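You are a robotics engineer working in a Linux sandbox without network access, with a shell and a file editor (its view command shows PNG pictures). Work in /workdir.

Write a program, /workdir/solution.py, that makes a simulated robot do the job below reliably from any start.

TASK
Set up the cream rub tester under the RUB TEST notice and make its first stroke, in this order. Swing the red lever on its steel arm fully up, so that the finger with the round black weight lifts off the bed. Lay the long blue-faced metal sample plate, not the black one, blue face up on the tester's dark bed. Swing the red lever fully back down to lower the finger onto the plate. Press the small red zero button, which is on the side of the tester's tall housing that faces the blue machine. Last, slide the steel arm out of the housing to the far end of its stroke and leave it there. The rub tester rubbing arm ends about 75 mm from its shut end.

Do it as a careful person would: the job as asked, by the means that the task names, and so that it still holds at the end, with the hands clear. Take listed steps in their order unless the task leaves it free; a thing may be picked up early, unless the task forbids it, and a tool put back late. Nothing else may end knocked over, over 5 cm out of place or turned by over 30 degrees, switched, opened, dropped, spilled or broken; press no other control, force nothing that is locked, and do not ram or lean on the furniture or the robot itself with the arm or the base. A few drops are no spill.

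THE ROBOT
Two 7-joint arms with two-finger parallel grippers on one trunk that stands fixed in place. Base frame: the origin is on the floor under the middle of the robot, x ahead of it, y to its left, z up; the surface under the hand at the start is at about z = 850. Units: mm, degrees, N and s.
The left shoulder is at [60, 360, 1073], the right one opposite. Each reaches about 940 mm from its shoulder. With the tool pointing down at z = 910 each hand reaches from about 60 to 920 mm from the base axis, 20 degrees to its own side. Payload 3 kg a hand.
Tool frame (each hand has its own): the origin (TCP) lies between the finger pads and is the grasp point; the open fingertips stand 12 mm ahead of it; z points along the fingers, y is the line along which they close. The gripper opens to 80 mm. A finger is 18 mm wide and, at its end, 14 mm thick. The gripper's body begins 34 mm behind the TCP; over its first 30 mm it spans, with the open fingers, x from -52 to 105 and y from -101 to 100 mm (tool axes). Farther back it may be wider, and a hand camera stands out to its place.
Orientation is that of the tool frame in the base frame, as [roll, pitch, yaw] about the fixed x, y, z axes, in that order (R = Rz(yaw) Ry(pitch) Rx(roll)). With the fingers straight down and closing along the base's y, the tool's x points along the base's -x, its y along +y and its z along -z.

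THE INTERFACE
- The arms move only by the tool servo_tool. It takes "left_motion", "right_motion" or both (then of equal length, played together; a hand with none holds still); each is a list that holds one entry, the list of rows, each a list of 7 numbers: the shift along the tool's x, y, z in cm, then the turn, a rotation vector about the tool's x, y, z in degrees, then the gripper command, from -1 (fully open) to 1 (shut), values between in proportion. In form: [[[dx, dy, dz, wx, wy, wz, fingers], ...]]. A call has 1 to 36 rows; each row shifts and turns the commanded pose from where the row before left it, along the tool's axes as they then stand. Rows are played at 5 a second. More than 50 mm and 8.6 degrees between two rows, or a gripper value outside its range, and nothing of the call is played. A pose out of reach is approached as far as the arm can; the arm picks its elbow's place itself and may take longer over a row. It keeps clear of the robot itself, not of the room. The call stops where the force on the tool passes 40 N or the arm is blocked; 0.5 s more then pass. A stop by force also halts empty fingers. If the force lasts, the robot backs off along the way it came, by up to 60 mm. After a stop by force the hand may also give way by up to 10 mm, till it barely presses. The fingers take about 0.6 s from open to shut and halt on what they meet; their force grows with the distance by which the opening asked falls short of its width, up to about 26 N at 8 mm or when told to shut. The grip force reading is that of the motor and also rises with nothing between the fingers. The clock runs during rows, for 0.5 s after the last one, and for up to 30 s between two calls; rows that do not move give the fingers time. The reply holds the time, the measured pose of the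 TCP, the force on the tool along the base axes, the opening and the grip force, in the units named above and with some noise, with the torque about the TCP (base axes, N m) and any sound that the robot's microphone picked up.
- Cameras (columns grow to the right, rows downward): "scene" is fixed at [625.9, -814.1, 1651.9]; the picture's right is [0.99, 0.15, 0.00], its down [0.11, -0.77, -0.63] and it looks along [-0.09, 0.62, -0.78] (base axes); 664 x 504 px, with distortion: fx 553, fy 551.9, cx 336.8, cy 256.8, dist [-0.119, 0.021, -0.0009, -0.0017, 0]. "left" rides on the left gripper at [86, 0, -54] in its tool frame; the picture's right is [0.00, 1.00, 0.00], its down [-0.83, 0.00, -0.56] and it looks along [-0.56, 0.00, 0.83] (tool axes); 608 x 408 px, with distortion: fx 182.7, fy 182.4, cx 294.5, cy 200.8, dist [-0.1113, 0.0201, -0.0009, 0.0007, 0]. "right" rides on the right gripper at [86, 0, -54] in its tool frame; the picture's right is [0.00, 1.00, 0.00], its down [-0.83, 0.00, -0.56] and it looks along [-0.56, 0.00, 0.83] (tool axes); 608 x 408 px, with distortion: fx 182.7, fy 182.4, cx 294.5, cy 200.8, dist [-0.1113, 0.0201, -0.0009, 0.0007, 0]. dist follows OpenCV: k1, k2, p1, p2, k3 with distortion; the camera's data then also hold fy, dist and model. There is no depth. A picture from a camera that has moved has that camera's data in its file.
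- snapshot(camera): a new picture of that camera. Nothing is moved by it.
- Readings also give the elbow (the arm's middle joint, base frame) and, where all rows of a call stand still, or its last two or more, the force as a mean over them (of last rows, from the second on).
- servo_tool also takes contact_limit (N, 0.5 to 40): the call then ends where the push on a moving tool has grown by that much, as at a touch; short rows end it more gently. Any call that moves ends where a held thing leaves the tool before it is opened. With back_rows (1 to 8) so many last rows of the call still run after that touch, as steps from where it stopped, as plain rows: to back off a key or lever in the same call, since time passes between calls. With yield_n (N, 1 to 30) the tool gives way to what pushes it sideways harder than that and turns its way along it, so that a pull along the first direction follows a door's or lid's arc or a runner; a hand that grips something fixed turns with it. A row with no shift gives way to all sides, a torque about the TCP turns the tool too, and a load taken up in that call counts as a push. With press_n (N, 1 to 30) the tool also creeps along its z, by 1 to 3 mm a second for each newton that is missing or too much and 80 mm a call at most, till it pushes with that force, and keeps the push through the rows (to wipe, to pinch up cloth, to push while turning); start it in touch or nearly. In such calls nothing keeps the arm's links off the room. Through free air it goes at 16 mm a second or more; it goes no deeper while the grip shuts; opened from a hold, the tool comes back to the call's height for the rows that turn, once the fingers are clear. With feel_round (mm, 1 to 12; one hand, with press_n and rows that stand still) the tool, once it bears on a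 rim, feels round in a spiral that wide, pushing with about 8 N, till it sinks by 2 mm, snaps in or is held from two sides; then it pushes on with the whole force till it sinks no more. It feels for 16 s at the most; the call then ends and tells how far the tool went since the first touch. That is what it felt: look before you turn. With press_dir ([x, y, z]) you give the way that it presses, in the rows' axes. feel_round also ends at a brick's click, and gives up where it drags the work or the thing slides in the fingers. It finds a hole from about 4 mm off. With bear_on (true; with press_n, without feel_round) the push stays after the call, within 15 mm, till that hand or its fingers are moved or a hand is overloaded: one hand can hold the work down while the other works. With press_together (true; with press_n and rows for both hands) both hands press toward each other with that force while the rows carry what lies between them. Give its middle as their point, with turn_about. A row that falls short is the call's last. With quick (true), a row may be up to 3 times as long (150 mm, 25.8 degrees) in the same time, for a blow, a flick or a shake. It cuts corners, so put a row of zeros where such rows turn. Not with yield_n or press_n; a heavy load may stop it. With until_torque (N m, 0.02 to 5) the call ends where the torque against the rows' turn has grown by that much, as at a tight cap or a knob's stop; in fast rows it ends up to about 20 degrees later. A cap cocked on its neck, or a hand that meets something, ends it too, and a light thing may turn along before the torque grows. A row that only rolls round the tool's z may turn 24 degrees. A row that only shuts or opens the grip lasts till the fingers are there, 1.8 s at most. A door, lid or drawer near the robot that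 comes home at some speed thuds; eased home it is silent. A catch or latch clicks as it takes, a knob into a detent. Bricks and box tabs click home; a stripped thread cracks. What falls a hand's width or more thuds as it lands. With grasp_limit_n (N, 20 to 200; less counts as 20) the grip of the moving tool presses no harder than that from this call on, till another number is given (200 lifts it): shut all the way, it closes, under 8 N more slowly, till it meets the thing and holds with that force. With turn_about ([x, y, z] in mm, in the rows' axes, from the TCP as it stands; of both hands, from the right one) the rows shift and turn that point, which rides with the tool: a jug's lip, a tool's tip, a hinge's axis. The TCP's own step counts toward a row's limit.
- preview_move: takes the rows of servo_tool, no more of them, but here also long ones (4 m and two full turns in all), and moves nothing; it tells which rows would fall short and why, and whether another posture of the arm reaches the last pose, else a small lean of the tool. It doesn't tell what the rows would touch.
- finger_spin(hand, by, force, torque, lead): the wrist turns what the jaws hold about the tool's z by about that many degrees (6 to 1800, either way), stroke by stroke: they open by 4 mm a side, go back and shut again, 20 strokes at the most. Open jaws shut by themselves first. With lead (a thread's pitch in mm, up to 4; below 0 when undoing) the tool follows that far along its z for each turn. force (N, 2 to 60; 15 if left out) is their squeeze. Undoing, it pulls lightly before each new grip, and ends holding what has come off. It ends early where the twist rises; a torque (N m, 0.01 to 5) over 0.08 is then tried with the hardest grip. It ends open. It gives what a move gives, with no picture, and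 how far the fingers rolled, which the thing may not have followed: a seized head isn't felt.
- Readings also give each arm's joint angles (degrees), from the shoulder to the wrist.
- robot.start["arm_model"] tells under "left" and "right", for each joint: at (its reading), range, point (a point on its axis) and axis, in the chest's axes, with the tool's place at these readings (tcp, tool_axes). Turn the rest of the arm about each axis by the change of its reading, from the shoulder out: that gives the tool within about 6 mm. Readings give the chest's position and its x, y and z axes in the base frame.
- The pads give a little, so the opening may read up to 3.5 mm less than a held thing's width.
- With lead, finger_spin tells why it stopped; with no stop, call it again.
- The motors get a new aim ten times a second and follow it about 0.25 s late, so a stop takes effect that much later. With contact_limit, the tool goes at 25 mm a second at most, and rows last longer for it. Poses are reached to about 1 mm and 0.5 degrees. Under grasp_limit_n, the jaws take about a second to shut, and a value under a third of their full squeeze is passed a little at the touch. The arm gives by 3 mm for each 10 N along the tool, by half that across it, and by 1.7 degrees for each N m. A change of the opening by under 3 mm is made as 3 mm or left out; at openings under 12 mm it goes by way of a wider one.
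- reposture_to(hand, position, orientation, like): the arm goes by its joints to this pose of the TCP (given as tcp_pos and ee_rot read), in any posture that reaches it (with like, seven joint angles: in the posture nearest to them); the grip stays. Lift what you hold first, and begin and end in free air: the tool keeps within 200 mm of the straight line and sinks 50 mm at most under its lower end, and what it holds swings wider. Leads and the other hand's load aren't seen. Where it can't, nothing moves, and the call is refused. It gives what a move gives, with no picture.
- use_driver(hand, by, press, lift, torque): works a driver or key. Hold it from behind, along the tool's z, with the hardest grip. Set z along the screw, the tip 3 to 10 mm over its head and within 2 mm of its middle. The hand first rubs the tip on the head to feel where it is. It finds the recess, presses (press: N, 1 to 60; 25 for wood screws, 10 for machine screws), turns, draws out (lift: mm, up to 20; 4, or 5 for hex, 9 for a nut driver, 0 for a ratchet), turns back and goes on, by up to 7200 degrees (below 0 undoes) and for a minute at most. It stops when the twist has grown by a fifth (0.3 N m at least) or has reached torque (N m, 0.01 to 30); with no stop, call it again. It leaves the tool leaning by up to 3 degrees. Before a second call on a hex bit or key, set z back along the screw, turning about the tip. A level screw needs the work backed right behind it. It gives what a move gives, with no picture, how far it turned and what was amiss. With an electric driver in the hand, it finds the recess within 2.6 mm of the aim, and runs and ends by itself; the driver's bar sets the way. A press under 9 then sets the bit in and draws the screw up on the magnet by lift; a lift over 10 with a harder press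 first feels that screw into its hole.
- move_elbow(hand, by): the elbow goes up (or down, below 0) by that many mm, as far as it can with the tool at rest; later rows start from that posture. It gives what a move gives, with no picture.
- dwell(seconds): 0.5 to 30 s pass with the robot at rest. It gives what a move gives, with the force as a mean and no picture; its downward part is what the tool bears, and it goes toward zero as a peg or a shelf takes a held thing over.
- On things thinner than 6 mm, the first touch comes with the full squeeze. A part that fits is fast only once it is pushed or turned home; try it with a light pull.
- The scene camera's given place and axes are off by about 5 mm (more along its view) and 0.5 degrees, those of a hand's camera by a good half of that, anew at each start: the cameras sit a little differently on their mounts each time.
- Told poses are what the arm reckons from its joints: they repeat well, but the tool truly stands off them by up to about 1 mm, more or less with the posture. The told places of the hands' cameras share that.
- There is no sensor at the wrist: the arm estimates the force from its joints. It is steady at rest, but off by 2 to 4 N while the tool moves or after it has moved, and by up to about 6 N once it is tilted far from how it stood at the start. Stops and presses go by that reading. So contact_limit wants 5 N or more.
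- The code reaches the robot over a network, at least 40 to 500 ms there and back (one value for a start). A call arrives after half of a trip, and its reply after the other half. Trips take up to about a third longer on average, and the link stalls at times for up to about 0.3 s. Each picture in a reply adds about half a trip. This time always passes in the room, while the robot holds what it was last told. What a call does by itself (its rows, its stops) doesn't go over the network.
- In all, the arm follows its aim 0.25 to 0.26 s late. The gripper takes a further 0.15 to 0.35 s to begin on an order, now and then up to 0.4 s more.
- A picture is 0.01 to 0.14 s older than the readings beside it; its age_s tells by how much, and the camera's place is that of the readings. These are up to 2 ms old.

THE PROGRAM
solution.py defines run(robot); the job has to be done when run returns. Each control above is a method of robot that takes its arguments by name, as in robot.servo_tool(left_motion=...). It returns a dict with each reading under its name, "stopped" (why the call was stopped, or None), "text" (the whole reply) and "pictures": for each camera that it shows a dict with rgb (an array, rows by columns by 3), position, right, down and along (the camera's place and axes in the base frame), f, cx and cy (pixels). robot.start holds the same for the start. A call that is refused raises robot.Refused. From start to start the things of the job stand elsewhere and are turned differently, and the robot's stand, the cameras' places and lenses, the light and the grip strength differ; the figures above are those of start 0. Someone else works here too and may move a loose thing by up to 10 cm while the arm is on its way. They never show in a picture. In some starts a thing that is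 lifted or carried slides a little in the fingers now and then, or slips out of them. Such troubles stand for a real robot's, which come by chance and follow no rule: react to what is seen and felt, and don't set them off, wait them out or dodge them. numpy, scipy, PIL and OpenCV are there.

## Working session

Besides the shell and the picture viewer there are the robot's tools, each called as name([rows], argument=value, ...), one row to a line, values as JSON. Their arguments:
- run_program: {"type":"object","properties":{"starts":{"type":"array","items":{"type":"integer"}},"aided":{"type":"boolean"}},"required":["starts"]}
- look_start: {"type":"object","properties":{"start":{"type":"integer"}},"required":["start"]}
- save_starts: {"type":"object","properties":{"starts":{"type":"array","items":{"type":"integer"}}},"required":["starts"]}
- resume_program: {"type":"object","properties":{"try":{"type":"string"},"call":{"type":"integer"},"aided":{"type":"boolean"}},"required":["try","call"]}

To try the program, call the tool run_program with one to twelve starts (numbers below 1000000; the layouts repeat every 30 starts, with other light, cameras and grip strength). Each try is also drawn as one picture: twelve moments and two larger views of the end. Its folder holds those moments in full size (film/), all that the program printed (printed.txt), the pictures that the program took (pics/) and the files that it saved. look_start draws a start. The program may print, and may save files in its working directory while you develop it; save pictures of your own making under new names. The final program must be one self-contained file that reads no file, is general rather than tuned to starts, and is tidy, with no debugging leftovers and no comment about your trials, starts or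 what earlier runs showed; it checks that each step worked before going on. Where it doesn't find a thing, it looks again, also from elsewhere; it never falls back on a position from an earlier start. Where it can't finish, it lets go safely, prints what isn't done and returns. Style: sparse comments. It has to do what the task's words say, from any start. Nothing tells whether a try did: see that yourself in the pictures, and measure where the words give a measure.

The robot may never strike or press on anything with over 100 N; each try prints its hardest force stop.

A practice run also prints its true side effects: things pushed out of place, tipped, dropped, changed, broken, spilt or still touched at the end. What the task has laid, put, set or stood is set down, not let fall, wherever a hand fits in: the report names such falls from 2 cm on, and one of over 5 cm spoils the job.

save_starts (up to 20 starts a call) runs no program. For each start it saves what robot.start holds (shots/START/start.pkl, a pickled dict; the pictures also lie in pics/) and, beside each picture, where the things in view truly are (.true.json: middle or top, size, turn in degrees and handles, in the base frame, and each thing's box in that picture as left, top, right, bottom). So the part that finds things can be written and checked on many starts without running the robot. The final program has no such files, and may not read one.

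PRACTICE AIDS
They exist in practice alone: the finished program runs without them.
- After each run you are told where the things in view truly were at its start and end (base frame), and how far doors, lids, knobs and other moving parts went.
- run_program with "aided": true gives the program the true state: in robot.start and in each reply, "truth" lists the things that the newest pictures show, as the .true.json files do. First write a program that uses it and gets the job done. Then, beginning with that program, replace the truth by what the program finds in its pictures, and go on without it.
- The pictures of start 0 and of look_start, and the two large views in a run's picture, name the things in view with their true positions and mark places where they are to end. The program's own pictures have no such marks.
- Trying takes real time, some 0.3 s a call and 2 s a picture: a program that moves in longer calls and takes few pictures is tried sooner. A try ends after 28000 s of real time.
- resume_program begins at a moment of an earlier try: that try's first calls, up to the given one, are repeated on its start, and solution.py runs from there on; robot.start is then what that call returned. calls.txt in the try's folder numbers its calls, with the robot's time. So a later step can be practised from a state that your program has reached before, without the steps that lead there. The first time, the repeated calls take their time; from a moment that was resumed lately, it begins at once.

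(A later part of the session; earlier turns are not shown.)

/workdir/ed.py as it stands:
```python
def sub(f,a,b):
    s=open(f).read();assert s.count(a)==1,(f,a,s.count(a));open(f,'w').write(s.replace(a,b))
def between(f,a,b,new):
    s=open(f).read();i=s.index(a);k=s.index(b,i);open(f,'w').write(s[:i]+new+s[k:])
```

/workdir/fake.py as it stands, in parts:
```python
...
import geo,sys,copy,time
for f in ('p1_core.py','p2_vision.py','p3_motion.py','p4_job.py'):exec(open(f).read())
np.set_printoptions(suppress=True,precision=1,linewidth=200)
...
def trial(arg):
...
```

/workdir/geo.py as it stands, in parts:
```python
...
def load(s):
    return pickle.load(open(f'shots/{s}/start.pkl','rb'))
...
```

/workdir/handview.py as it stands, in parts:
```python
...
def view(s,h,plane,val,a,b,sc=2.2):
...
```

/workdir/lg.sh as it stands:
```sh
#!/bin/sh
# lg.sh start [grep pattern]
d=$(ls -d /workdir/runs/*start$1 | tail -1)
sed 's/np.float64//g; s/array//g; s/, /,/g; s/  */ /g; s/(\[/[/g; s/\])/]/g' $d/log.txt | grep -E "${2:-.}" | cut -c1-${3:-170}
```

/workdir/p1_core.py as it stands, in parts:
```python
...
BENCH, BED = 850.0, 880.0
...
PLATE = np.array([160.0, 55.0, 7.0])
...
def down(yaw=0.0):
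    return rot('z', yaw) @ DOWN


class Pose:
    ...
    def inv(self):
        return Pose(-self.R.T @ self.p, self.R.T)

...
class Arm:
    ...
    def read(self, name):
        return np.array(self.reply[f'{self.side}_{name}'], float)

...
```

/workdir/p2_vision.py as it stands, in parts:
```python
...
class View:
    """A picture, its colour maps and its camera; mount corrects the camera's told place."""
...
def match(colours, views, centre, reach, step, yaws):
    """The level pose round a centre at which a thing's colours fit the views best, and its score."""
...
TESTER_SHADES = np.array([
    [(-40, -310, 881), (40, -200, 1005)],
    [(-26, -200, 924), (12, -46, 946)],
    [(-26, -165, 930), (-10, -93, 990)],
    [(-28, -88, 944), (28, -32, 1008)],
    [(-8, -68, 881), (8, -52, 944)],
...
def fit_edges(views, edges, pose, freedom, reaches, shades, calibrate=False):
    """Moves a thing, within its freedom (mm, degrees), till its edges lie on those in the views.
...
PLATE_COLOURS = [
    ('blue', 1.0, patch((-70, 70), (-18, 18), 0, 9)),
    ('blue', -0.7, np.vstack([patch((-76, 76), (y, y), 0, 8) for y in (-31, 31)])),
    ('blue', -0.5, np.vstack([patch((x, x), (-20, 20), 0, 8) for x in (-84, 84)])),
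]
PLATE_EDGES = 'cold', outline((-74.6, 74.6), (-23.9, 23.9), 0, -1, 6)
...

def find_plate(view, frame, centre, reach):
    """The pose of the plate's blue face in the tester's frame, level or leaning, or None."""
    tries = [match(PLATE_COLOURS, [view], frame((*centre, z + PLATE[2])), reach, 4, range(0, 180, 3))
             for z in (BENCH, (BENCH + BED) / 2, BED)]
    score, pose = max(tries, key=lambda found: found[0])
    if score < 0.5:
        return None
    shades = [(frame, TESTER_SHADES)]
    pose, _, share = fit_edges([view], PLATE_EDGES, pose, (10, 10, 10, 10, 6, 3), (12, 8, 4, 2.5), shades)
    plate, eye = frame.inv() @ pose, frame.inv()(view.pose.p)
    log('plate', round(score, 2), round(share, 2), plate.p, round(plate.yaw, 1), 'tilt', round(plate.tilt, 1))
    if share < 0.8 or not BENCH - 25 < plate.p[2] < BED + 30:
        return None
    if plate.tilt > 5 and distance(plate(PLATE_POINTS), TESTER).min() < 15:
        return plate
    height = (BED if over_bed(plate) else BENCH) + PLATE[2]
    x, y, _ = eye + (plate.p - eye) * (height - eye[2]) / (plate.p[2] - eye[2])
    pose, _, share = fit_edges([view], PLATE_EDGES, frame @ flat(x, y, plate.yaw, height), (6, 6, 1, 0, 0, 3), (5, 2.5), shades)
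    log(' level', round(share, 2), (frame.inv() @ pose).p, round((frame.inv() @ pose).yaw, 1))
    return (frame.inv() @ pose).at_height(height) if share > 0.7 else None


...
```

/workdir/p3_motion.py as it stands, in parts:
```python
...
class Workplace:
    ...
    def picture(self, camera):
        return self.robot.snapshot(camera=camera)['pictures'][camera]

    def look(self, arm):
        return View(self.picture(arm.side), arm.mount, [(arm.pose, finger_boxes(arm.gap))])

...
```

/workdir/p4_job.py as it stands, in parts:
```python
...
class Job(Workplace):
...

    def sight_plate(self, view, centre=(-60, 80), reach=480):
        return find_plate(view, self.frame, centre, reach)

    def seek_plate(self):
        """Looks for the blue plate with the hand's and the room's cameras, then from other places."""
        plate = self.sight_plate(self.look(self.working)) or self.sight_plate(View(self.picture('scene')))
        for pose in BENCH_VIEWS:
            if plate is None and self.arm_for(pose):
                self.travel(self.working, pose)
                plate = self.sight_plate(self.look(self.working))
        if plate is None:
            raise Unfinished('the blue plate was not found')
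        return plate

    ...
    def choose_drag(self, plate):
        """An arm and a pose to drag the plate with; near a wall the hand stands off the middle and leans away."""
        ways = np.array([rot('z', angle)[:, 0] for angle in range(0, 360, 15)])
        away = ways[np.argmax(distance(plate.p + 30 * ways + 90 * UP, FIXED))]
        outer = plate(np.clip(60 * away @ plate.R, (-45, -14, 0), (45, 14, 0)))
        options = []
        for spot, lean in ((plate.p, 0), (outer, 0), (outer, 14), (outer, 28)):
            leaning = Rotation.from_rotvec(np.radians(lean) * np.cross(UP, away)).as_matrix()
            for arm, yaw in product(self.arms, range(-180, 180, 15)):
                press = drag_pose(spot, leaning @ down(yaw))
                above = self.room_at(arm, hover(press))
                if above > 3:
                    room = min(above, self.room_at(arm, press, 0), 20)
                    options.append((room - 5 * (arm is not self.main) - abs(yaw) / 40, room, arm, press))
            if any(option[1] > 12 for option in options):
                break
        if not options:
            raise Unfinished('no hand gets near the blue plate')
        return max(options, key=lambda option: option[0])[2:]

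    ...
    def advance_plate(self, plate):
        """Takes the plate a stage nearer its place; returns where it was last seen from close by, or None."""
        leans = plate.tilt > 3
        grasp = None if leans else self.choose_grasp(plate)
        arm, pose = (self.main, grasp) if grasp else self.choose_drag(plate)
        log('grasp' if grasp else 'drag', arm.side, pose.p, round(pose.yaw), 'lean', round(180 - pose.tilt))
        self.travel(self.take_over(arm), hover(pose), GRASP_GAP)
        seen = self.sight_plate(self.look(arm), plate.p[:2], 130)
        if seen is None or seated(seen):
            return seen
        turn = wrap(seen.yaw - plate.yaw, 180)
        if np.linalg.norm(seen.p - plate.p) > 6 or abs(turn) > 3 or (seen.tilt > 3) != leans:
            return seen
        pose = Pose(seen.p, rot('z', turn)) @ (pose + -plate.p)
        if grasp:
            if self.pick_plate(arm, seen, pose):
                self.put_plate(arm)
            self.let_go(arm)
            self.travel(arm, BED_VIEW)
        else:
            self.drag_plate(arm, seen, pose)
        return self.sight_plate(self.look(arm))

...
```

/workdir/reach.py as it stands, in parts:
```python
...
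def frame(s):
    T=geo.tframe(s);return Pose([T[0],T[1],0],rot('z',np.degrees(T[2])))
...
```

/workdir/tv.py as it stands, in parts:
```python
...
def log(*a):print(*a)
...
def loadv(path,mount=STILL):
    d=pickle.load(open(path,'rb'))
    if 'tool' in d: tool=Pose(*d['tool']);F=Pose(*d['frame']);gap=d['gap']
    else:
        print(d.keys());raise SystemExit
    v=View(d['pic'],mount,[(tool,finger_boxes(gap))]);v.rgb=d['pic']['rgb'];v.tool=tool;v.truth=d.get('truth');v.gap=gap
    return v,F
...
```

run_program(starts=[60,61,64,65,67,69], aided=true)

```text
start 60: the program ran to its end; ended at 318 s after 158 calls; force stops 0; side effects: none; picture: runs/020_start60/film.png
truly, at the start (base frame, mm): rub tester lift lever middle [627.0, -238.0, 936.0], turned to -0.0 degrees (shut 0.0, open 50.0); rub sample plate middle [433.0, 191.0, 853.0], turned 135.0 degrees; rub tester bed top [645.0, -110.0, 880.0], turned -90.0 degrees; rub tester zero button middle [645.0, -428.0, 970.0], slid to -0.0 (shut 0.0, open 4.0); rub tester rubbing arm middle [645.0, -285.0, 935.0], slid to 0.0 (shut 0.0, open 85.0); rub tester weighted finger middle [645.0, -170.0, 966.0], slid to -0.0 (shut 0.0, open 20.0); rub tester crank middle [570.0, -365.0, 923.0], turned to 0.0 degrees (shut 0.0, open 360.0); rub sample plate middle [425.0, -349.0, 853.0], turned -90.0 degrees; hinge cycler power switch middle [553.0, -680.0, 905.0], turned to 0.0 degrees (shut 0.0, open 90.0)
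truly, at the end (base frame, mm): rub tester lift lever middle [627.0, -226.0, 959.0], turned to 48.3 degrees (shut 0.0, open 50.0); rub sample plate middle [645.0, -109.0, 883.0], turned 90.0 degrees; rub tester bed top [645.0, -110.0, 880.0], turned -90.0 degrees; rub tester zero button middle [645.0, -428.0, 970.0], slid to -0.0 (shut 0.0, open 4.0); rub tester rubbing arm middle [645.0, -283.0, 935.0], slid to 2.4 (shut 0.0, open 85.0); shade booth light selector middle [534.0, 530.0, 1325.0], turned to 0.0 degrees (shut 0.0, open 120.0); shade booth read button middle [537.0, 410.0, 1335.0], slid to -0.0 (shut 0.0, open 4.0); shade booth power switch middle [533.0, 640.0, 1325.0], turned to 0.0 degrees (shut 0.0, open 90.0); rub tester crank middle [570.0, -365.0, 923.0], turned to 0.0 degrees (shut 0.0, open 360.0); rub sample plate middle [425.0, -349.0, 853.0], turned -90.0 degrees; shade card middle [445.0, 530.0, 852.0], turned -90.0 degrees; shade card middle [445.0, 390.0, 852.0], turned -90.0 degrees; rub tester weighted finger middle [645.0, -168.0, 985.0], slid to 19.3 (shut 0.0, open 20.0)
truly, parts that move: rub tester lift lever turns from 0 (shut) to 50 (open) degrees: -0 at the start, -0 to 50 on the way, 48.3 at the end; rub tester zero button slides from 0 (shut) to 4 (open) mm: -0 at the start, -0 to -0 on the way, -0 at the end; rub tester rubbing arm slides from 0 (shut) to 85 (open) mm: 0 at the start, 0 to 2.6 on the way, 2.4 at the end; rub tester weighted finger slides from 0 (shut) to 20 (open) mm: -0 at the start, -0 to 20 on the way, 19.3 at the end; rub tester crank turns from 0 (shut) to 360 (open) degrees: 0 at the start, 0 to 0 on the way, 0 at the end; hinge cycler power switch turns from 0 (shut) to 90 (open) degrees: 0 at the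 start, 0 to 0 on the way, 0 at the end; shade booth light selector turns from 0 (shut) to 120 (open) degrees: 0 at the start, 0 to 0 on the way, 0 at the end; shade booth power switch turns from 0 (shut) to 90 (open) degrees: 0 at the start, 0 to 0 on the way, 0 at the end
laid

start 61: the program ran to its end; ended at 120 s after 77 calls; force stops 0; side effects: none; picture: runs/020_start61/film.png
truly, at the start (base frame, mm): rub tester lift lever middle [777.0, -238.0, 936.0], turned to -0.0 degrees (shut 0.0, open 50.0); rub sample plate middle [665.0, 34.0, 853.0], turned 88.0 degrees; rub tester bed top [795.0, -110.0, 880.0], turned -90.0 degrees; rub tester zero button middle [795.0, -428.0, 970.0], slid to -0.0 (shut 0.0, open 4.0); rub tester rubbing arm middle [795.0, -285.0, 935.0], slid to 0.0 (shut 0.0, open 85.0); rub tester weighted finger middle [795.0, -170.0, 966.0], slid to -0.0 (shut 0.0, open 20.0); rub sample plate middle [575.0, -450.0, 853.0], turned -90.0 degrees; rub tester crank middle [720.0, -365.0, 923.0], turned to 0.0 degrees (shut 0.0, open 360.0)
truly, at the end (base frame, mm): rub tester lift lever middle [777.0, -226.0, 959.0], turned to 49.6 degrees (shut 0.0, open 50.0); rub sample plate middle [794.0, -110.0, 883.0], turned 90.0 degrees; rub tester bed top [795.0, -110.0, 880.0], turned -90.0 degrees; rub tester zero button middle [795.0, -428.0, 970.0], slid to -0.0 (shut 0.0, open 4.0); rub tester rubbing arm middle [795.0, -283.0, 935.0], slid to 1.7 (shut 0.0, open 85.0); rub tester weighted finger middle [795.0, -168.0, 985.0], slid to 19.9 (shut 0.0, open 20.0); rub tester crank middle [720.0, -365.0, 923.0], turned to 0.0 degrees (shut 0.0, open 360.0); shade card middle [595.0, 530.0, 852.0], turned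 -90.0 degrees; rub sample plate middle [575.0, -450.0, 853.0], turned -90.0 degrees
truly, parts that move: rub tester lift lever turns from 0 (shut) to 50 (open) degrees: -0 at the start, -0 to 50 on the way, 49.6 at the end; rub tester zero button slides from 0 (shut) to 4 (open) mm: -0 at the start, -0 to -0 on the way, -0 at the end; rub tester rubbing arm slides from 0 (shut) to 85 (open) mm: 0 at the start, 0 to 2.1 on the way, 1.7 at the end; rub tester weighted finger slides from 0 (shut) to 20 (open) mm: -0 at the start, -0 to 20 on the way, 19.9 at the end; rub tester crank turns from 0 (shut) to 360 (open) degrees: 0 at the start, 0 to 0 on the way, 0 at the end; hinge cycler power switch turns from 0 (shut) to 90 (open) degrees: 0 at the start, 0 to 0 on the way, 0 at the end
laid

start 64: the program ran to its end; ended at 135 s after 86 calls; force stops 0; side effects: none; picture: runs/020_start64/film.png
truly, at the start (base frame, mm): rub tester lift lever middle [677.0, -288.0, 936.0], turned to -0.0 degrees (shut 0.0, open 50.0); rub sample plate middle [499.0, 158.0, 853.0], turned 4.0 degrees; rub tester bed top [695.0, -160.0, 880.0], turned -90.0 degrees; rub tester zero button middle [695.0, -478.0, 970.0], slid to -0.0 (shut 0.0, open 4.0); rub tester rubbing arm middle [695.0, -335.0, 935.0], slid to 0.0 (shut 0.0, open 85.0); rub sample plate middle [475.0, -452.0, 853.0], turned -90.0 degrees; rub tester crank middle [620.0, -415.0, 923.0], turned to 0.0 degrees (shut 0.0, open 360.0); rub tester weighted finger middle [695.0, -220.0, 966.0], slid to -0.0 (shut 0.0, open 20.0)
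truly, at the end (base frame, mm): rub tester lift lever middle [677.0, -277.0, 959.0], turned to 49.5 degrees (shut 0.0, open 50.0); rub sample plate middle [694.0, -160.0, 883.0], turned -90.0 degrees; rub tester bed top [695.0, -160.0, 880.0], turned -90.0 degrees; rub tester zero button middle [695.0, -478.0, 970.0], slid to -0.0 (shut 0.0, open 4.0); rub tester rubbing arm middle [695.0, -334.0, 935.0], slid to 0.7 (shut 0.0, open 85.0); rub tester weighted finger middle [695.0, -219.0, 985.0], slid to 19.8 (shut 0.0, open 20.0); rub tester crank middle [620.0, -415.0, 923.0], turned to 0.0 degrees (shut 0.0, open 360.0); shade card middle [495.0, 480.0, 852.0], turned -90.0 degrees; rub sample plate middle [475.0, -452.0, 853.0], turned -90.0 degrees; shade card middle [495.0, 340.0, 852.0], turned -90.0 degrees
truly, parts that move: rub tester lift lever turns from 0 (shut) to 50 (open) degrees: -0 at the start, -0 to 50 on the way, 49.5 at the end; rub tester zero button slides from 0 (shut) to 4 (open) mm: -0 at the start, -0 to -0 on the way, -0 at the end; rub tester rubbing arm slides from 0 (shut) to 85 (open) mm: 0 at the start, 0 to 2.9 on the way, 0.7 at the end; rub tester crank turns from 0 (shut) to 360 (open) degrees: 0 at the start, 0 to 0 on the way, 0 at the end; rub tester weighted finger slides from 0 (shut) to 20 (open) mm: -0 at the start, -0 to 20 on the way, 19.8 at the end; hinge cycler power switch turns from 0 (shut) to 90 (open) degrees: 0 at the start, 0 to 0 on the way, 0 at the end
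laid

start 65: the program ran to its end; ended at 159 s after 85 calls; force stops 0; side effects: none; picture: runs/020_start65/film.png
truly, at the start (base frame, mm): rub tester lift lever middle [627.0, -538.0, 936.0], turned to -0.0 degrees (shut 0.0, open 50.0); rub sample plate middle [460.0, -97.0, 853.0], turned -94.0 degrees; rub tester bed top [645.0, -410.0, 880.0], turned -90.0 degrees; rub tester zero button middle [645.0, -728.0, 970.0], slid to -0.0 (shut 0.0, open 4.0); rub tester rubbing arm middle [645.0, -585.0, 935.0], slid to 0.0 (shut 0.0, open 85.0); rub tester weighted finger middle [645.0, -470.0, 966.0], slid to -0.0 (shut 0.0, open 20.0); shade card middle [445.0, 90.0, 852.0], turned -90.0 degrees; rub tester crank middle [570.0, -665.0, 923.0], turned to 0.0 degrees (shut 0.0, open 360.0); rub sample plate middle [425.0, -681.0, 853.0], turned -90.0 degrees; shade card middle [445.0, 230.0, 852.0], turned -90.0 degrees
truly, at the end (base frame, mm): rub tester lift lever middle [627.0, -528.0, 959.0], turned to 49.4 degrees (shut 0.0, open 50.0); rub sample plate middle [644.0, -408.0, 883.0], turned -90.0 degrees; rub tester bed top [645.0, -410.0, 880.0], turned -90.0 degrees; rub tester zero button middle [645.0, -728.0, 970.0], slid to -0.0 (shut 0.0, open 4.0); rub tester rubbing arm middle [645.0, -585.0, 935.0], slid to 0.1 (shut 0.0, open 85.0); rub tester weighted finger middle [645.0, -470.0, 985.0], slid to 19.8 (shut 0.0, open 20.0); shade booth power switch middle [533.0, 340.0, 1325.0], turned to 0.0 degrees (shut 0.0, open 90.0); rub tester crank middle [570.0, -665.0, 923.0], turned to 0.0 degrees (shut 0.0, open 360.0); shade booth light selector middle [534.0, 230.0, 1325.0], turned to 0.0 degrees (shut 0.0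, open 120.0); foam sample middle [455.0, 590.0, 858.0], turned -90.0 degrees; rub sample plate middle [425.0, -681.0, 853.0], turned -90.0 degrees; foam sample middle [455.0, 700.0, 856.0], turned -90.0 degrees; thickness gauge lift lever middle [665.0, 681.0, 1000.0], turned to -0.0 degrees (shut 0.0, open 45.0)
truly, parts that move: rub tester lift lever turns from 0 (shut) to 50 (open) degrees: -0 at the start, -0 to 50 on the way, 49.4 at the end; rub tester zero button slides from 0 (shut) to 4 (open) mm: -0 at the start, -0 to -0 on the way, -0 at the end; rub tester rubbing arm slides from 0 (shut) to 85 (open) mm: 0 at the start, 0 to 1.8 on the way, 0.1 at the end; rub tester weighted finger slides from 0 (shut) to 20 (open) mm: -0 at the start, -0 to 20 on the way, 19.8 at the end; rub tester crank turns from 0 (shut) to 360 (open) degrees: 0 at the start, 0 to 0 on the way, 0 at the end; thickness gauge lift lever turns from 0 (shut) to 45 (open) degrees: -0 at the start, -0 to -0 on the way, -0 at the end; hinge cycler power switch turns from 0 (shut) to 90 (open) degrees: 0 at the start, 0 to 0 on the way, 0 at the end; shade booth power switch turns from 0 (shut) to 90 (open) degrees: 0 at the start, 0 to 0 on the way, 0 at the end
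laid

start 67: the program ran to its end; ended at 198 s after 96 calls; force stops 0; side effects: none; picture: runs/020_start67/film.png
truly, at the start (base frame, mm): rub tester lift lever middle [727.0, -338.0, 936.0], turned to -0.0 degrees (shut 0.0, open 50.0); rub sample plate middle [536.0, 107.0, 853.0], turned -161.0 degrees; rub tester bed top [745.0, -210.0, 880.0], turned -90.0 degrees; rub tester zero button middle [745.0, -528.0, 970.0], slid to -0.0 (shut 0.0, open 4.0); rub tester rubbing arm middle [745.0, -385.0, 935.0], slid to 0.0 (shut 0.0, open 85.0); rub sample plate middle [525.0, -466.0, 853.0], turned -90.0 degrees; shade card middle [545.0, 290.0, 852.0], turned -90.0 degrees; rub tester crank middle [670.0, -465.0, 923.0], turned to 0.0 degrees (shut 0.0, open 360.0); rub tester weighted finger middle [745.0, -270.0, 966.0], slid to -0.0 (shut 0.0, open 20.0); sealed test bag middle [44.0, -660.0, 867.0], turned 90.0 degrees
truly, at the end (base frame, mm): rub tester lift lever middle [727.0, -328.0, 959.0], turned to 49.2 degrees (shut 0.0, open 50.0); rub sample plate middle [745.0, -211.0, 883.0], turned 90.0 degrees; rub tester bed top [745.0, -210.0, 880.0], turned -90.0 degrees; rub tester zero button middle [745.0, -528.0, 970.0], slid to -0.0 (shut 0.0, open 4.0); rub tester rubbing arm middle [745.0, -385.0, 935.0], slid to 0.2 (shut 0.0, open 85.0); rub tester weighted finger middle [745.0, -270.0, 985.0], slid to 19.7 (shut 0.0, open 20.0); rub tester crank middle [670.0, -465.0, 923.0], turned to 0.0 degrees (shut 0.0, open 360.0); rub sample plate middle [525.0, -466.0, 853.0], turned -90.0 degrees; shade card middle [545.0, 430.0, 852.0], turned -90.0 degrees
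truly, parts that move: rub tester lift lever turns from 0 (shut) to 50 (open) degrees: -0 at the start, -0 to 50 on the way, 49.2 at the end; rub tester zero button slides from 0 (shut) to 4 (open) mm: -0 at the start, -0 to -0 on the way, -0 at the end; rub tester rubbing arm slides from 0 (shut) to 85 (open) mm: 0 at the start, 0 to 1.4 on the way, 0.2 at the end; rub tester crank turns from 0 (shut) to 360 (open) degrees: 0 at the start, 0 to 0 on the way, 0 at the end; rub tester weighted finger slides from 0 (shut) to 20 (open) mm: -0 at the start, -0 to 20 on the way, 19.7 at the end; hinge cycler power switch turns from 0 (shut) to 90 (open) degrees: 0 at the start, 0 to 0 on the way, 0 at the end
laid

start 69: the program ran to its end; ended at 202 s after 114 calls; force stops 0; side effects: none; picture: runs/020_start69/film.png
truly, at the start (base frame, mm): rub tester lift lever middle [727.0, -238.0, 936.0], turned to -0.0 degrees (shut 0.0, open 50.0); rub sample plate middle [636.0, 90.0, 853.0], turned -50.0 degrees; rub tester bed top [745.0, -110.0, 880.0], turned -90.0 degrees; rub tester rubbing arm middle [745.0, -285.0, 935.0], slid to 0.0 (shut 0.0, open 85.0); rub sample plate middle [525.0, -390.0, 853.0], turned -90.0 degrees; rub tester crank middle [670.0, -365.0, 923.0], turned to 0.0 degrees (shut 0.0, open 360.0); rub tester weighted finger middle [745.0, -170.0, 966.0], slid to -0.0 (shut 0.0, open 20.0); hinge cycler power switch middle [653.0, -680.0, 905.0], turned to 0.0 degrees (shut 0.0, open 90.0); shade booth read button middle [637.0, 410.0, 1335.0], slid to -0.0 (shut 0.0, open 4.0)
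truly, at the end (base frame, mm): rub tester lift lever middle [727.0, -226.0, 959.0], turned to 49.1 degrees (shut 0.0, open 50.0); rub sample plate middle [744.0, -111.0, 883.0], turned -90.0 degrees; rub tester bed top [745.0, -110.0, 880.0], turned -90.0 degrees; rub tester rubbing arm middle [745.0, -283.0, 935.0], slid to 1.8 (shut 0.0, open 85.0); shade booth read button middle [637.0, 410.0, 1335.0], slid to -0.0 (shut 0.0, open 4.0); rub sample plate middle [525.0, -390.0, 853.0], turned -90.0 degrees; shade card middle [545.0, 530.0, 852.0], turned -90.0 degrees; rub tester crank middle [670.0, -365.0, 923.0], turned to 0.0 degrees (shut 0.0, open 360.0); shade card middle [545.0, 390.0, 852.0], turned -90.0 degrees
truly, parts that move: rub tester lift lever turns from 0 (shut) to 50 (open) degrees: -0 at the start, -0 to 50 on the way, 49.1 at the end; rub tester rubbing arm slides from 0 (shut) to 85 (open) mm: 0 at the start, 0 to 1.8 on the way, 1.8 at the end; rub tester crank turns from 0 (shut) to 360 (open) degrees: 0 at the start, 0 to 0 on the way, 0 at the end; rub tester weighted finger slides from 0 (shut) to 20 (open) mm: -0 at the start, -0 to 20 on the way, 19.7 at the end; hinge cycler power switch turns from 0 (shut) to 90 (open) degrees: 0 at the start, 0 to 0 on the way, 0 at the end; shade booth read button slides from 0 (shut) to 4 (open) mm: -0 at the start, -0 to -0 on the way, -0 at the end
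laid
```

```bash
cd /workdir; for s in 60 61 65; do echo "--- $s"; ./lg.sh $s '.' 150 | sed -n '/STAGED/,$p' | grep -vE '^route|^settle|^wound|as much as' ; done
```

```text
--- 60
STAGED -68 0 90
look 12 102 [ -30.4 10.5 1059.2] [49.7,([-81.6, -4.9,869. ],(-89.9),35),2.4]
plate 0.7 1.0 [-84.3 -5.1 868.8] 90.2 tilt 35.0
drag right [-84.3 -5.1 880.8] 0 lean 0
look 13 113 [-84.1 -4.2 964.5] [49.7,([-81.6, -4.9,869. ],(-89.9),35),2.4]
plate 0.52 0.77 [-77.9 -3.9 874.2] 91.2 tilt 25.2
look 14 113 [-84.1 -4.2 964.5] [49.7,([-81.6, -4.9,869. ],(-89.9),35),2.4]
plate 0.85 0.99 [-86.8 -19.6 887.2] 88.4 tilt 32.2
drag right [-98.3 -5.5 891.3] 165 lean 0
look 15 124 [-98.2 -4.9 965. ] [49.6,([-81.6, -4.9,869. ],(-89.9),35),2.4]
plate 0.89 1.0 [-84.2 -2.8 871.6] 88.8 tilt 35.0
drag right [-84.2 -2.8 883.6] 0 lean 0
look 16 133 [-84.8 -2.4 964.4] [49.5,([-81.6, -4.9,869. ],(-89.9),35),2.4]
plate 0.53 0.68 [-77.5 -5.5 875.3] 89.5 tilt 25.3
look 17 133 [-84.8 -2.4 964.4] [49.5,([-81.6, -4.9,869. ],(-89.9),35),2.4]
plate 0.84 0.99 [-86.4 -19.4 886.7] 88.5 tilt 30.9
drag right [-98. -5.3 891.1] 150 lean 0
look 18 144 [-97.3 -5.2 965.5] [49.5,([-81.6, -4.9,869. ],(-89.9),35),2.4]
plate 0.9 1.0 [-83.3 -3.5 870.6] 89.1 tilt 34.7
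drag right [-83.3 -3.5 882.6] 0 lean 0
look 19 154 [-83. -3.8 966. ] [49.4,([-81.6, -4.9,869. ],(-89.9),35),2.4]
plate 0.54 0.77 [-77. -3.7 875.7] 90.5 tilt 26.2
look 20 154 [-83. -3.8 966. ] [49.4,([-81.6, -4.9,869. ],(-89.9),35),2.4]
plate 0.85 0.99 [-86.3 -19.2 886.7] 88.5 tilt 31.9
drag right [-97.8 -5.2 890.9] 150 lean 0
look 21 165 [-96.6 -5.2 965. ] [49.3,([-81.6, -4.9,869. ],(-89.9),35),2.4]
plate 0.9 1.0 [-83.5 -3.6 870.7] 89.1 tilt 34.8
drag right [-83.5 -3.6 882.7] 0 lean 0
look 22 176 [-83.3 -2.8 964.6] [49.2,([-81.6, -4.9,869. ],(-89.9),35),2.4]
plate 0.54 0.74 [-77. -4. 876.1] 91.1 tilt 25.2
look 23 176 [-83.3 -2.8 964.6] [49.2,([-81.6, -4.9,869. ],(-89.9),35),2.4]
plate 0.85 0.98 [-86.7 -19.6 887. ] 88.2 tilt 31.4
drag right [-98.2 -5.8 891.3] 165 lean 0
look 24 188 [-98.7 -6.4 964.9] [49.2,([-81.6, -4.9,869. ],(-89.9),35),2.4]
plate 0.89 1.0 [-83.6 -2.6 871.5] 88.6 tilt 34.7
drag right [-83.6 -2.6 883.5] 0 lean 0
look 25 197 [-83.9 -3.1 965.3] [49.1,([-81.6, -4.9,869. ],(-89.9),35),2.4]
plate 0.54 0.59 [-77.6 -3.2 874.9] 91.6 tilt 25.6
look 26 197 [-83.9 -3.1 965.3] [49.1,([-81.6, -4.9,869. ],(-89.9),35),2.4]
plate 0.85 0.99 [-86.5 -19.5 887. ] 88.5 tilt 31.6
drag right [-98.1 -5.4 891.2] 150 lean 0
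look 27 208 [-98.7 -6.2 965.9] [49.0,([-81.6, -4.9,869. ],(-89.9),35),2.4]
plate 0.91 1.0 [-83.4 -3.1 870.6] 89.1 tilt 35.2
drag right [-83.4 -3.1 882.6] 0 lean 0
look 28 219 [-82.8 -3.1 964.8] [49.0,([-81.6, -4.9,869. ],(-89.9),35),2.4]
plate 0.53 0.85 [-77.4 -3.3 874.5] 91.2 tilt 25.4
drag right [-90.7 27.3 879.5] 150 lean 0
look 29 229 [-90.3 26.6 964.7] [48.9,([-81.6, -4.9,869. ],(-89.9),35),2.4]
plate 0.9 1.0 [-82.6 -4.4 869.3] 89.3 tilt 33.5
drag right [-93.9 25. 872.9] 150 lean 0
look 30 231 [-92.7 25.4 965.6] [48.9,([-81.6, -4.9,869. ],(-89.9),35),2.4]
plate 0.91 1.0 [-82.5 -4.1 869.1] 89.2 tilt 33.9
touch [ 1. 0.2 14.9] [-0.3 1.5 0.6]
dragged [-173.1 138.3 862. ] [ 4. -7.1 6.4]
look 31 246 [-174.8 139.4 961.4] [48.8,([-88.6, -3.9,853. ],(-89.9),0),2.4]
plate 0.63 1.0 [-90.1 -2.2 857.5] 91.1 tilt 1.7
 level 1.0 [-89.7 -4.1 857. ] 89.9
drag right [-89.7 -4.1 869. ] 0 lean 0
look 32 257 [-89.9 -3.4 965.5] [48.7,([-88.6, -3.9,853. ],(-89.9),0),2.4]
plate 0.92 1.0 [-90. -4. 858.6] 90.3 tilt 1.6
 level 1.0 [-89.8 -4.4 858.9] 90.0
touch [0.2 0.1 0.1] [0.2 0.4 0.8]
dragged [-164.4 111.2 868.8] [ 2.3 -3.2 8.6]
look 33 272 [-165.5 111.5 961.6] [48.6,([-163.8, 110.9, 853. ],(-89.9),0),2.4]
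plate 0.93 1.0 [-164.6 111.4 857.7] 90.8 tilt 1.6
 level 1.0 [-164.4 110.6 858. ] 90.2
grasp right [-164.5 148.6 862. ] 90 lean 0
look 34 283 [-165.3 148.1 964.6] [48.5,([-163.8, 110.9, 853. ],(-89.9),0),2.4]
plate 0.93 1.0 [-163.8 110.6 856.2] 89.9 tilt 0.5
 level 1.0 [-163.9 111. 856.9] 89.9
touch [-0.3 -0.1 -0.2] [ 0.5 -1. 1.3]
look 35 292 [-164.4 148.9 877.3] [48.5,([-163.8, 110.9, 868. ],(-89.9),0),2.4]
load 1.0 [-37.2 0.6 5.5] [-0.2 -0.2 0.1] 54.4
look 36 294 [-121.2 37.6 878. ] [48.4,([-120.6, -1. , 868. ],(-89.9),0),2.4]
load 1.0 [-37.1 0.3 5.5] [-0.1 -0.2 0.1] 54.4
look 37 302 [ -1.2 37.2 899.4] [48.4,([ -0.6, -0.8,890. ],(-89.9),0),2.4]
load 0.98 [-37.5 0.5 5.7] [ 0.2 -0.3 0.1] 54.4
put [ 0.1 0.5 887.1] [ 1.5 -0.8 -0.5]
look 38 310 [ -29.8 10.3 1060.2] [48.3,([ 0.4, 0.3,883. ],(-89.9),0),2.4]
plate 0.91 1.0 [ 0.9 -1.5 879.3] 89.7 tilt 0.6
 level 1.0 [ -0.2 -0.2 886.9] 89.8
 unwound [ -3. -45. -1. 139. -1. 86. -4.] [-274.9 -278.4 1203.1] None
--- 61
STAGED -50 0 90
look 11 100 [ -30.3 9.6 1060.2] [49.8,([-51.6, -0.7,883. ],(-89.9),0),1.7]
plate 0.96 1.0 [-50.5 -0.4 887.4] 89.7 tilt 2.8
 level 1.0 [-50.4 -0.4 887.3] 89.7
grasp right [-50.2 47.6 892. ] 90 lean 0
look 12 102 [-50.3 48.1 965.7] [49.8,([-51.6, -0.7,883. ],(-89.9),0),1.7]
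plate 0.94 1.0 [-50.6 0.7 887.3] 89.8 tilt 0.4
 level 1.0 [-50.6 0.7 887.2] 89.8
touch [0.3 0.6 0.5] [-0.2 0.6 1.6]
look 13 109 [-50.4 48.4 899.9] [49.7,([-50.6, -0.7,891. ],(-89.9),0),1.7]
load 1.0 [-48.6 0.7 6.5] [ 0.2 0.2 -0. ] 54.7
look 14 112 [ -1.7 48.4 900.5] [49.7,([ -1.6, -0.6,891. ],(-89.9),0),1.7]
load 1.0 [-49.2 0.5 6.4] [ 0.5 -0.7 0.3] 54.7
put [ -1.2 -0.6 886. ] [ 1.4 -0.6 0.4]
look 15 120 [ -30. 9.5 1059.1] [49.6,([ -1.6, -0.6,883. ],(-89.9),0),1.7]
plate 0.91 1.0 [ -0.7 -1.4 880.7] 90.3 tilt 0.7
 level 1.0 [ -1.4 -0.3 887. ] 90.2
--- 65
STAGED -8 9 96
look 12 125 [ -29.2 9.4 1059.9] [49.7,([ -9.3, 9.1,886. ],(-84.0),2),0.1]
plate 0.95 1.0 [ -8.8 9.1 888.4] 96.4 tilt 2.4
 level 1.0 [ -8.7 8.7 886.6] 96.2
 unwound [ -6. -46. 1. 140. 0. 86. -6.] [-277.2 22.1 1201.6] None
grasp right [-12.8 46.5 892. ] 96 lean 0
look 13 136 [-12.7 46.9 964.7] [49.6,([ -9.3, 9.1,886. ],(-84.0),2),0.1]
plate 0.95 1.0 [ -8.1 9.4 889.5] 96.2 tilt 1.9
 level 0.97 [ -7.9 7.7 888. ] 96.1
touch [1.3 0. 0.6] [0.7 0.1 0.3]
look 14 146 [-11.6 45.4 900.1] [49.5,([ -8.3, 9.1,894. ],(-84.0),2),0.1]
load 1.0 [-36.6 0.9 3.5] [0.1 2. 0.5] 54.8
look 15 148 [ -1.8 37.1 896.7] [49.5,([ -1.3, 0.1,891. ],(-90.0),0),0.1]
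load 1.0 [-37. 0.7 4. ] [0.5 1.9 0.7] 54.8
put [ -1. 0.5 890.4] [-0.6 -1.4 1.1]
look 16 158 [ -29. 10.2 1060.1] [49.4,([ -1.3, 1.1,883. ],(-90.0),0),0.1]
plate 0.95 1.0 [ -1.1 0.9 885.5] 90.1 tilt 1.5
 level 1.0 [ -1.4 1.3 886.9] 90.1
```

```bash
cd /workdir; cat tv.py | head -40; python3 - <<'EOF'
import pickle,numpy as np
from PIL import Image
ims=[pickle.load(open(f'runs/020_start60/look{n}.pkl','rb'))['pic']['rgb'] for n in (12,13,15,29)]
Image.fromarray(np.vstack([np.hstack(ims[:2]),np.hstack(ims[2:])]).astype(np.uint8)).save('/tmp/a.png')
EOF
```

```text
import geo,time,pickle,sys
exec(open('p1_core.py').read());exec(open('p2_vision.py').read())
def log(*a):print(*a)
np.set_printoptions(suppress=True,precision=2,linewidth=200)
def truef(s):
    T=geo.tframe(s);return flat(T[0],T[1],np.degrees(T[2]))
def loadv(path,mount=STILL):
    d=pickle.load(open(path,'rb'))
    if 'tool' in d: tool=Pose(*d['tool']);F=Pose(*d['frame']);gap=d['gap']
    else:
        print(d.keys());raise SystemExit
    v=View(d['pic'],mount,[(tool,finger_boxes(gap))]);v.rgb=d['pic']['rgb'];v.tool=tool;v.truth=d.get('truth');v.gap=gap
    return v,F
def draw(v,pts,col=(255,0,255),sc=2,im=None):
    from PIL import Image,ImageDraw
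    if im is None:im=Image.fromarray(v.rgb).resize((v.rgb.shape[1]*sc,v.rgb.shape[0]*sc),Image.BICUBIC)
    d=ImageDraw.Draw(im)
    for u,w in (v.pixels(pts)+.5)*sc-.5:d.ellipse([u-1,w-1,u+1,w+1],fill=col)
    return im
def mstr(m):return f'{m.p} {np.degrees(rotvec(m.R))}'
```

View /tmp/a.png

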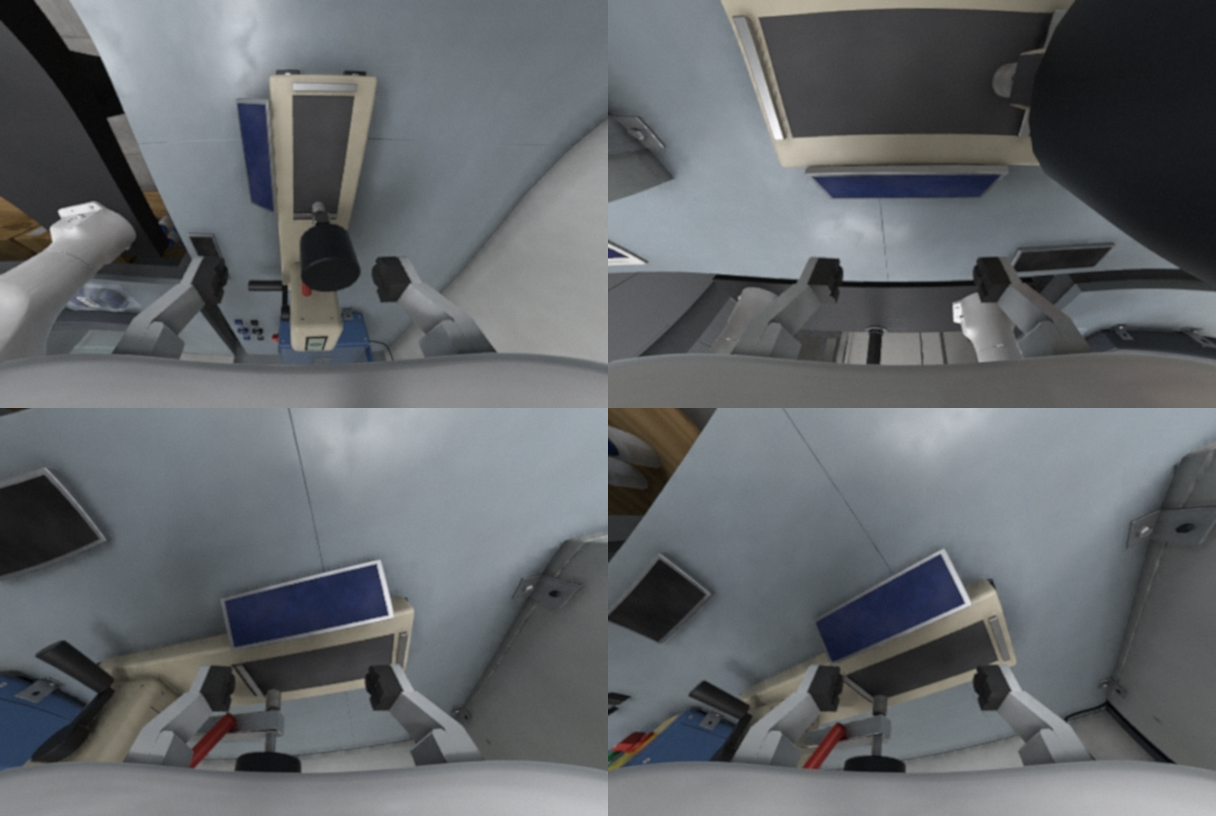

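```bash
cd /workdir; python3 - <<'EOF'
from ed import *
between('p2_vision.py','def find_plate(','    if plate.tilt > 5 and','''def find_plate(view, frame, near=None):
    """The pose of the plate's blue face in the tester's frame, level or leaning, or None."""
    centre, reach = (near.p[:2], 130) if near else ((-60, 80), 480)
    tries = [match(PLATE_COLOURS, [view], frame((*centre, z + PLATE[2])), reach, 4, range(0, 180, 3))
             for z in (BENCH, (BENCH + BED) / 2, BED)]
    score, pose = max(tries, key=lambda found: found[0])
    guesses = ([pose] if score > 0.5 else []) + ([frame @ near] if near else [])
    shades = [(frame, TESTER_SHADES)]
    for guess in guesses:
        pose, _, share = fit_edges([view], PLATE_EDGES, guess, (10, 10, 10, 10, 6, 3), (12, 8, 4, 2.5), shades)
        plate, eye = frame.inv() @ pose, frame.inv()(view.pose.p)
        log('plate', round(score, 2), round(share, 2), plate.p, round(plate.yaw, 1), 'tilt', round(plate.tilt, 1))
        if share > (0.8 if plate.tilt < 15 else 0.9) and BENCH - 25 < plate.p[2] < BED + 30:
            break
    else:
        return None
''')
between('p4_job.py','    def sight_plate(','    def seek_plate(','')
s=open('p4_job.py').read()
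s=s.replace("self.sight_plate(self.look(self.working)) or self.sight_plate(View(self.picture('scene')))","self.sight_plate(self.working) or find_plate(View(self.picture('scene')), self.frame)")
s=s.replace("self.sight_plate(self.look(self.working))","self.sight_plate(self.working)")
s=s.replace("self.sight_plate(self.look(arm), plate.p[:2], 130)","self.sight_plate(arm, plate)")
s=s.replace("self.sight_plate(self.look(arm))","self.sight_plate(arm)")
s=s.replace("    def seek_plate(","""    def sight_plate(self, arm, near=None):
        return find_plate(self.look(arm), self.frame, near)

    def seek_plate(""")
s=s.replace("""                    options.append((room - 5 * (arm is not self.main) - abs(yaw) / 40, room, arm, press))
""","""                    in_view = plate.R[:, 2] @ down(yaw)[:, 0]
                    options.append((room + 20 * in_view - 5 * (arm is not self.main) - abs(yaw) / 40, room, arm, press))
""")
open('p4_job.py','w').write(s)
EOF
grep -n "sight_plate\|find_plate" p4_job.py; cat > t18.py <<'EOF'
from tv import *
def L(run,n):
    d=pickle.load(open(f'runs/{run}/look{n:02d}.pkl','rb'));return loadv(f'runs/{run}/look{n:02d}.pkl',Pose(*d['mount']))
v,F=L('020_start60',12);p=find_plate(v,F)
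for n in (13,16,19,28,29):
    v,F=L('020_start60',n);print(n);r=find_plate(v,F,p)
EOF
python3 t18.py;  for s in 64 67 69; do echo "--- $s"; ./lg.sh $s '.' 150 | sed -n '/STAGED/,$p' | grep -vE '^route|^settle|^wound|as much as' ; done
```

```text
132:    def sight_plate(self, arm, near=None):
133:        return find_plate(self.look(arm), self.frame, near)
137:        plate = self.sight_plate(self.working) or find_plate(View(self.picture('scene')), self.frame)
141:                plate = self.sight_plate(self.working)
275:        seen = self.sight_plate(arm, plate)
289:        return self.sight_plate(arm)
plate 0.7 1.0 [-84.28  -5.1  868.78] 90.2 tilt 35.0
13
plate 0.52 0.77 [-77.91  -3.92 874.22] 91.2 tilt 25.2
plate 0.52 1.0 [-84.53  -5.27 871.78] 90.2 tilt 35.3
16
plate 0.52 0.66 [-77.63  -5.19 874.95] 89.9 tilt 24.8
plate 0.52 1.0 [-83.9   -4.83 872.8 ] 90.3 tilt 34.5
19
plate 0.51 0.76 [-77.32  -3.91 875.03] 90.5 tilt 26.2
plate 0.51 1.0 [-83.82  -4.78 872.57] 90.3 tilt 35.0
28
plate 0.51 0.85 [-77.36  -3.32 874.63] 91.1 tilt 25.6
plate 0.51 1.0 [-83.4   -4.69 873.25] 90.2 tilt 34.8
29
plate 0.94 1.0 [-82.59  -4.39 869.32] 89.3 tilt 34.2
--- 64
STAGED -33 2 92
look 14 115 [ -29.9 10.2 1060. ] [49.7,([-32.5, 0.5,883. ],(-88.0),0),0.7]
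plate 0.96 1.0 [-31.9 0.9 887.6] 92.0 tilt 3.8
 level 1.0 [-32. 0.9 887.6] 91.9
grasp right [-33.3 38.9 892. ] 92 lean 0
look 15 117 [-33.5 39.2 964.3] [49.7,([-32.5, 0.5,883. ],(-88.0),0),0.7]
plate 0.94 1.0 [-31.9 1.4 887.7] 92.1 tilt 1.3
 level 1.0 [-31.9 1.5 887.8] 92.1
touch [0.4 0.3 0.7] [0.2 1.2 0.4]
look 16 125 [-32.7 39.8 900.1] [49.6,([-32.5, 0.5,891. ],(-88.0),0),0.7]
load 1.0 [-38.5 0.1 5.1] [ 0.6 -0.1 0.6] 54.6
look 17 127 [ -1.5 38. 898.8] [49.6,([ -1.5, -1.5,890. ],(-90.0),0),0.7]
load 1.0 [-38.3 0.3 5.3] [ 0.8 -0.4 0.7] 54.6
put [ -0.4 -0.1 887.6] [-2.4 -0.2 0.6]
look 18 134 [ -30.3 9.8 1059.4] [49.5,([ -1.5, -1.5,883. ],(-90.0),0),0.7]
plate 0.92 1.0 [ 0.1 -2.1 880.3] 89.7 tilt 0.9
 level 1.0 [ -0.7 -0.8 886.9] 89.8
--- 67
STAGED -85 0 90
look 12 134 [ -30. 9. 1060.] [49.7,([-96.8, -1.6,853. ],(-89.0),0),0.2]
plate 0.93 1.0 [-98.1 -3. 853.1] 91.6 tilt 1.4
 level 1.0 [-97. -2.1 856.9] 91.3
drag right [-97. -2.1 869. ] 150 lean 0
look 13 138 [-97.4 -3.4 964.8] [49.6,([-96.8, -1.6,853. ],(-89.0),0),0.2]
plate 0.94 1.0 [-97. -1.3 857.1] 91.3 tilt 0.6
 level 1.0 [-97.1 -1.3 857.4] 91.4
touch [-0.3 -1.4 0.5] [-0.5 0.8 0.7]
dragged [-163.5 108.7 869.4] [ 1.2 -3.3 8.4]
look 14 156 [-165.6 108.9 960.4] [49.5,([-163.8, 109.5, 853. ],(-89.0),0),0.2]
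plate 0.96 1.0 [-163.6 109.4 857.3] 91.2 tilt 0.5
 level 1.0 [-163.7 109.4 857.6] 91.2
grasp right [-164.5 147.4 862. ] 91 lean 0
look 15 162 [-165.1 148.2 965.4] [49.5,([-163.8, 109.5, 853. ],(-89.0),0),0.2]
plate 0.93 1.0 [-163.7 108.6 856.1] 91.1 tilt 0.6
 level 1.0 [-163.6 109.2 857.2] 91.1
touch [-0.1 0.9 0.5] [-0.3 -0.6 0.3]
look 16 173 [-164.6 147.7 878.3] [49.4,([-163.8, 109.5, 869. ],(-89.0),0),0.2]
load 1.0 [-38.1 -0.5 6.6] [-0.2 -0. 0.2] 54.6
look 17 176 [-120.8 38.2 878.8] [49.4,([-121.8, -0.5, 869. ],(90.0),0),0.2]
load 0.99 [-38.8 -0.4 6.6] [-0.2 0. 0.2] 54.6
look 18 186 [ -0.4 38.5 900.9] [49.3,([ -0.8, 0.4,891. ],(90.0),0),0.2]
load 1.0 [-38.5 -1.2 5.7] [-0. -1. 0.4] 54.6
put [ -0.6 -0.8 887.6] [ 0.2 -0.1 -0.1]
look 19 197 [ -30. 10.8 1060.1] [49.2,([ 0.2, -0.6,883. ],(90.0),0),0.2]
plate 0.92 1.0 [ 0.1 -2.4 883.3] 90.0 tilt 1.2
 level 1.0 [ -0.3 -1.5 886.9] 90.1
--- 69
STAGED -60 10 100
look 13 122 [ -30.3 9.4 1060.7] [49.7,([-87.5, 1.4,853. ],(89.8),0),1.8]
plate 0.92 0.99 [-86.8 2.8 859.8] 89.0 tilt 4.0
 level 0.99 [-87.7 2.1 856.4] 89.4
 unwound [ -0. -46. -3. 140. -2. 86. -3.] [-377.8 -276.9 1201.8] None
drag right [-87.7 2.1 869. ] 0 lean 0
look 14 139 [-87.9 2. 964.9] [49.6,([-87.5, 1.4,853. ],(89.8),0),1.8]
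plate 0.85 0.98 [-89.4 3.1 859.9] 90.7 tilt 5.9
drag right [-89.4 3.1 871.9] 0 lean 0
look 15 140 [-89.5 3. 965. ] [49.5,([-87.5, 1.4,853. ],(89.8),0),1.8]
plate 0.88 0.99 [-89.4 3. 859.8] 90.5 tilt 5.3
touch [ 0.2 0.6 -1.9] [-3.1 -2.3 7.1]
dragged [-163. 110.1 869.9] [ 2.3 -3.3 7.8]
look 16 156 [-165.9 110.5 960.6] [49.4,([-162.1, 107.6, 853. ],(89.8),0),1.8]
plate 0.94 0.99 [-162.4 109.3 858.8] 90.9 tilt 1.0
 level 0.99 [-162.6 108.8 858.3] 90.4
grasp right [-162.9 146.8 862. ] 90 lean 0
look 17 167 [-162.4 146.8 965.7] [49.4,([-162.1, 107.6, 853. ],(89.8),0),1.8]
plate 0.92 1.0 [-162.9 108.1 855.8] 89.7 tilt 1.1
 level 1.0 [-163. 108.4 856.4] 89.8
touch [0.5 0.1 0.5] [-0.7 -1.4 0.7]
look 18 176 [-163.2 146.5 878. ] [49.3,([-162.1, 107.6, 868. ],(89.8),0),1.8]
load 0.99 [-37.8 0.7 7.7] [ 0.9 0.1 -0.3] 54.6
look 19 178 [-121.5 37.7 879.8] [49.3,([-120.5, -1.5, 870. ],(89.8),1),1.8]
load 0.98 [-37.9 0.9 7.9] [ 0.8 0.1 -0.3] 54.6
look 20 186 [ -1.9 37.1 900.4] [49.2,([ -1.5, -1. ,891. ],(89.8),1),1.8]
load 0.92 [-38.1 0.6 7.1] [ 1.2 -0.6 -0.2] 54.6
put [ -0.2 -1.1 886.9] [ 0.6 -2.3 -0.3]
look 21 194 [ -30.9 10.2 1059.3] [49.2,([ -0.5, -2. ,883. ],(89.8),0),1.8]
plate 0.9 1.0 [ -0.2 -2.3 881.6] 90.2 tilt 0.5
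 level 1.0 [ -0.9 -1.2 886.9] 90.2
 unwound [ -0. -45. -3. 139. -2. 87. -2.] [-376.8 -276.2 1204.1] None
```

```bash
cd /workdir; cat > t19.py <<'EOF'
from fake import *
from multiprocessing import Pool
def f(a):
    o,L=trial(a);return o,[l for l in L if l.startswith('drag ')]
if __name__=='__main__':
    R=Pool(os.cpu_count()).map(f,[(l,s) for s in (1,3,4,6) for l in range(30)],1)
    for o,D in R:
        if o['res']!='ok' or o['worst'][0]<2 or any('lean 0' not in d or 'left' in d for d in D):print(*o.values(),D)
    print(len(R),'fail',sum(o['res']!='ok' for o,_ in R))
EOF
time python3 t19.py
```

```text
14 1 ok (-179, 431, 2) (7, 'right', array([ -0.,  38., 899.]), 'plate') 2 1 0 1 631 0 ['drag left [-178.8  430.9  869. ] 180 lean 0']
18 1 ok (-199, 49, 120) (-1, 'left', array([ -42.,  152., 1170.]), '') 2 0 0 0 488 0 []
3 3 ok (-96, 144, 19) (-28, 'left', array([ -0.,  38., 899.]), 'plate') 2 0 0 1 563 0 []
15 3 ok (-138, 276, 80) (7, 'right', array([ -0.,  38., 899.]), 'plate') 2 1 0 1 560 0 ['drag right [-147.8  268.1  870.8] -180 lean 14']
18 3 ok (-162, -57, 122) (-1, 'left', array([ -42.,  152., 1170.]), '') 2 0 0 0 488 0 []
15 4 ok (-133, 286, 91) (7, 'right', array([  0.,  38., 899.]), 'plate') 2 1 0 1 561 0 ['drag right [-141.2  286.6  870.8] -180 lean 14']
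18 4 ok (-168, -6, 138) (-1, 'left', array([ -42.,  152., 1170.]), '') 2 0 0 0 491 0 []
14 6 ok (-180, 422, 180) (7, 'right', array([-10.,  38., 899.]), 'plate') 2 1 0 0 614 0 ['drag left [-179.7  422.1  869. ] 180 lean 0']
18 6 ok (-183, -81, 120) (-1, 'left', array([ -42.,  152., 1170.]), '') 2 0 0 0 489 0 []
21 6 ok (-183, 395, 140) (7, 'right', array([-25.,  38., 899.]), 'plate') 2 1 0 0 599 0 ['drag left [-183.2  395.4  869. ] 180 lean 0']
120 fail 0
real	3m30.131s
user	6m56.522s
sys	0m0.254s
```

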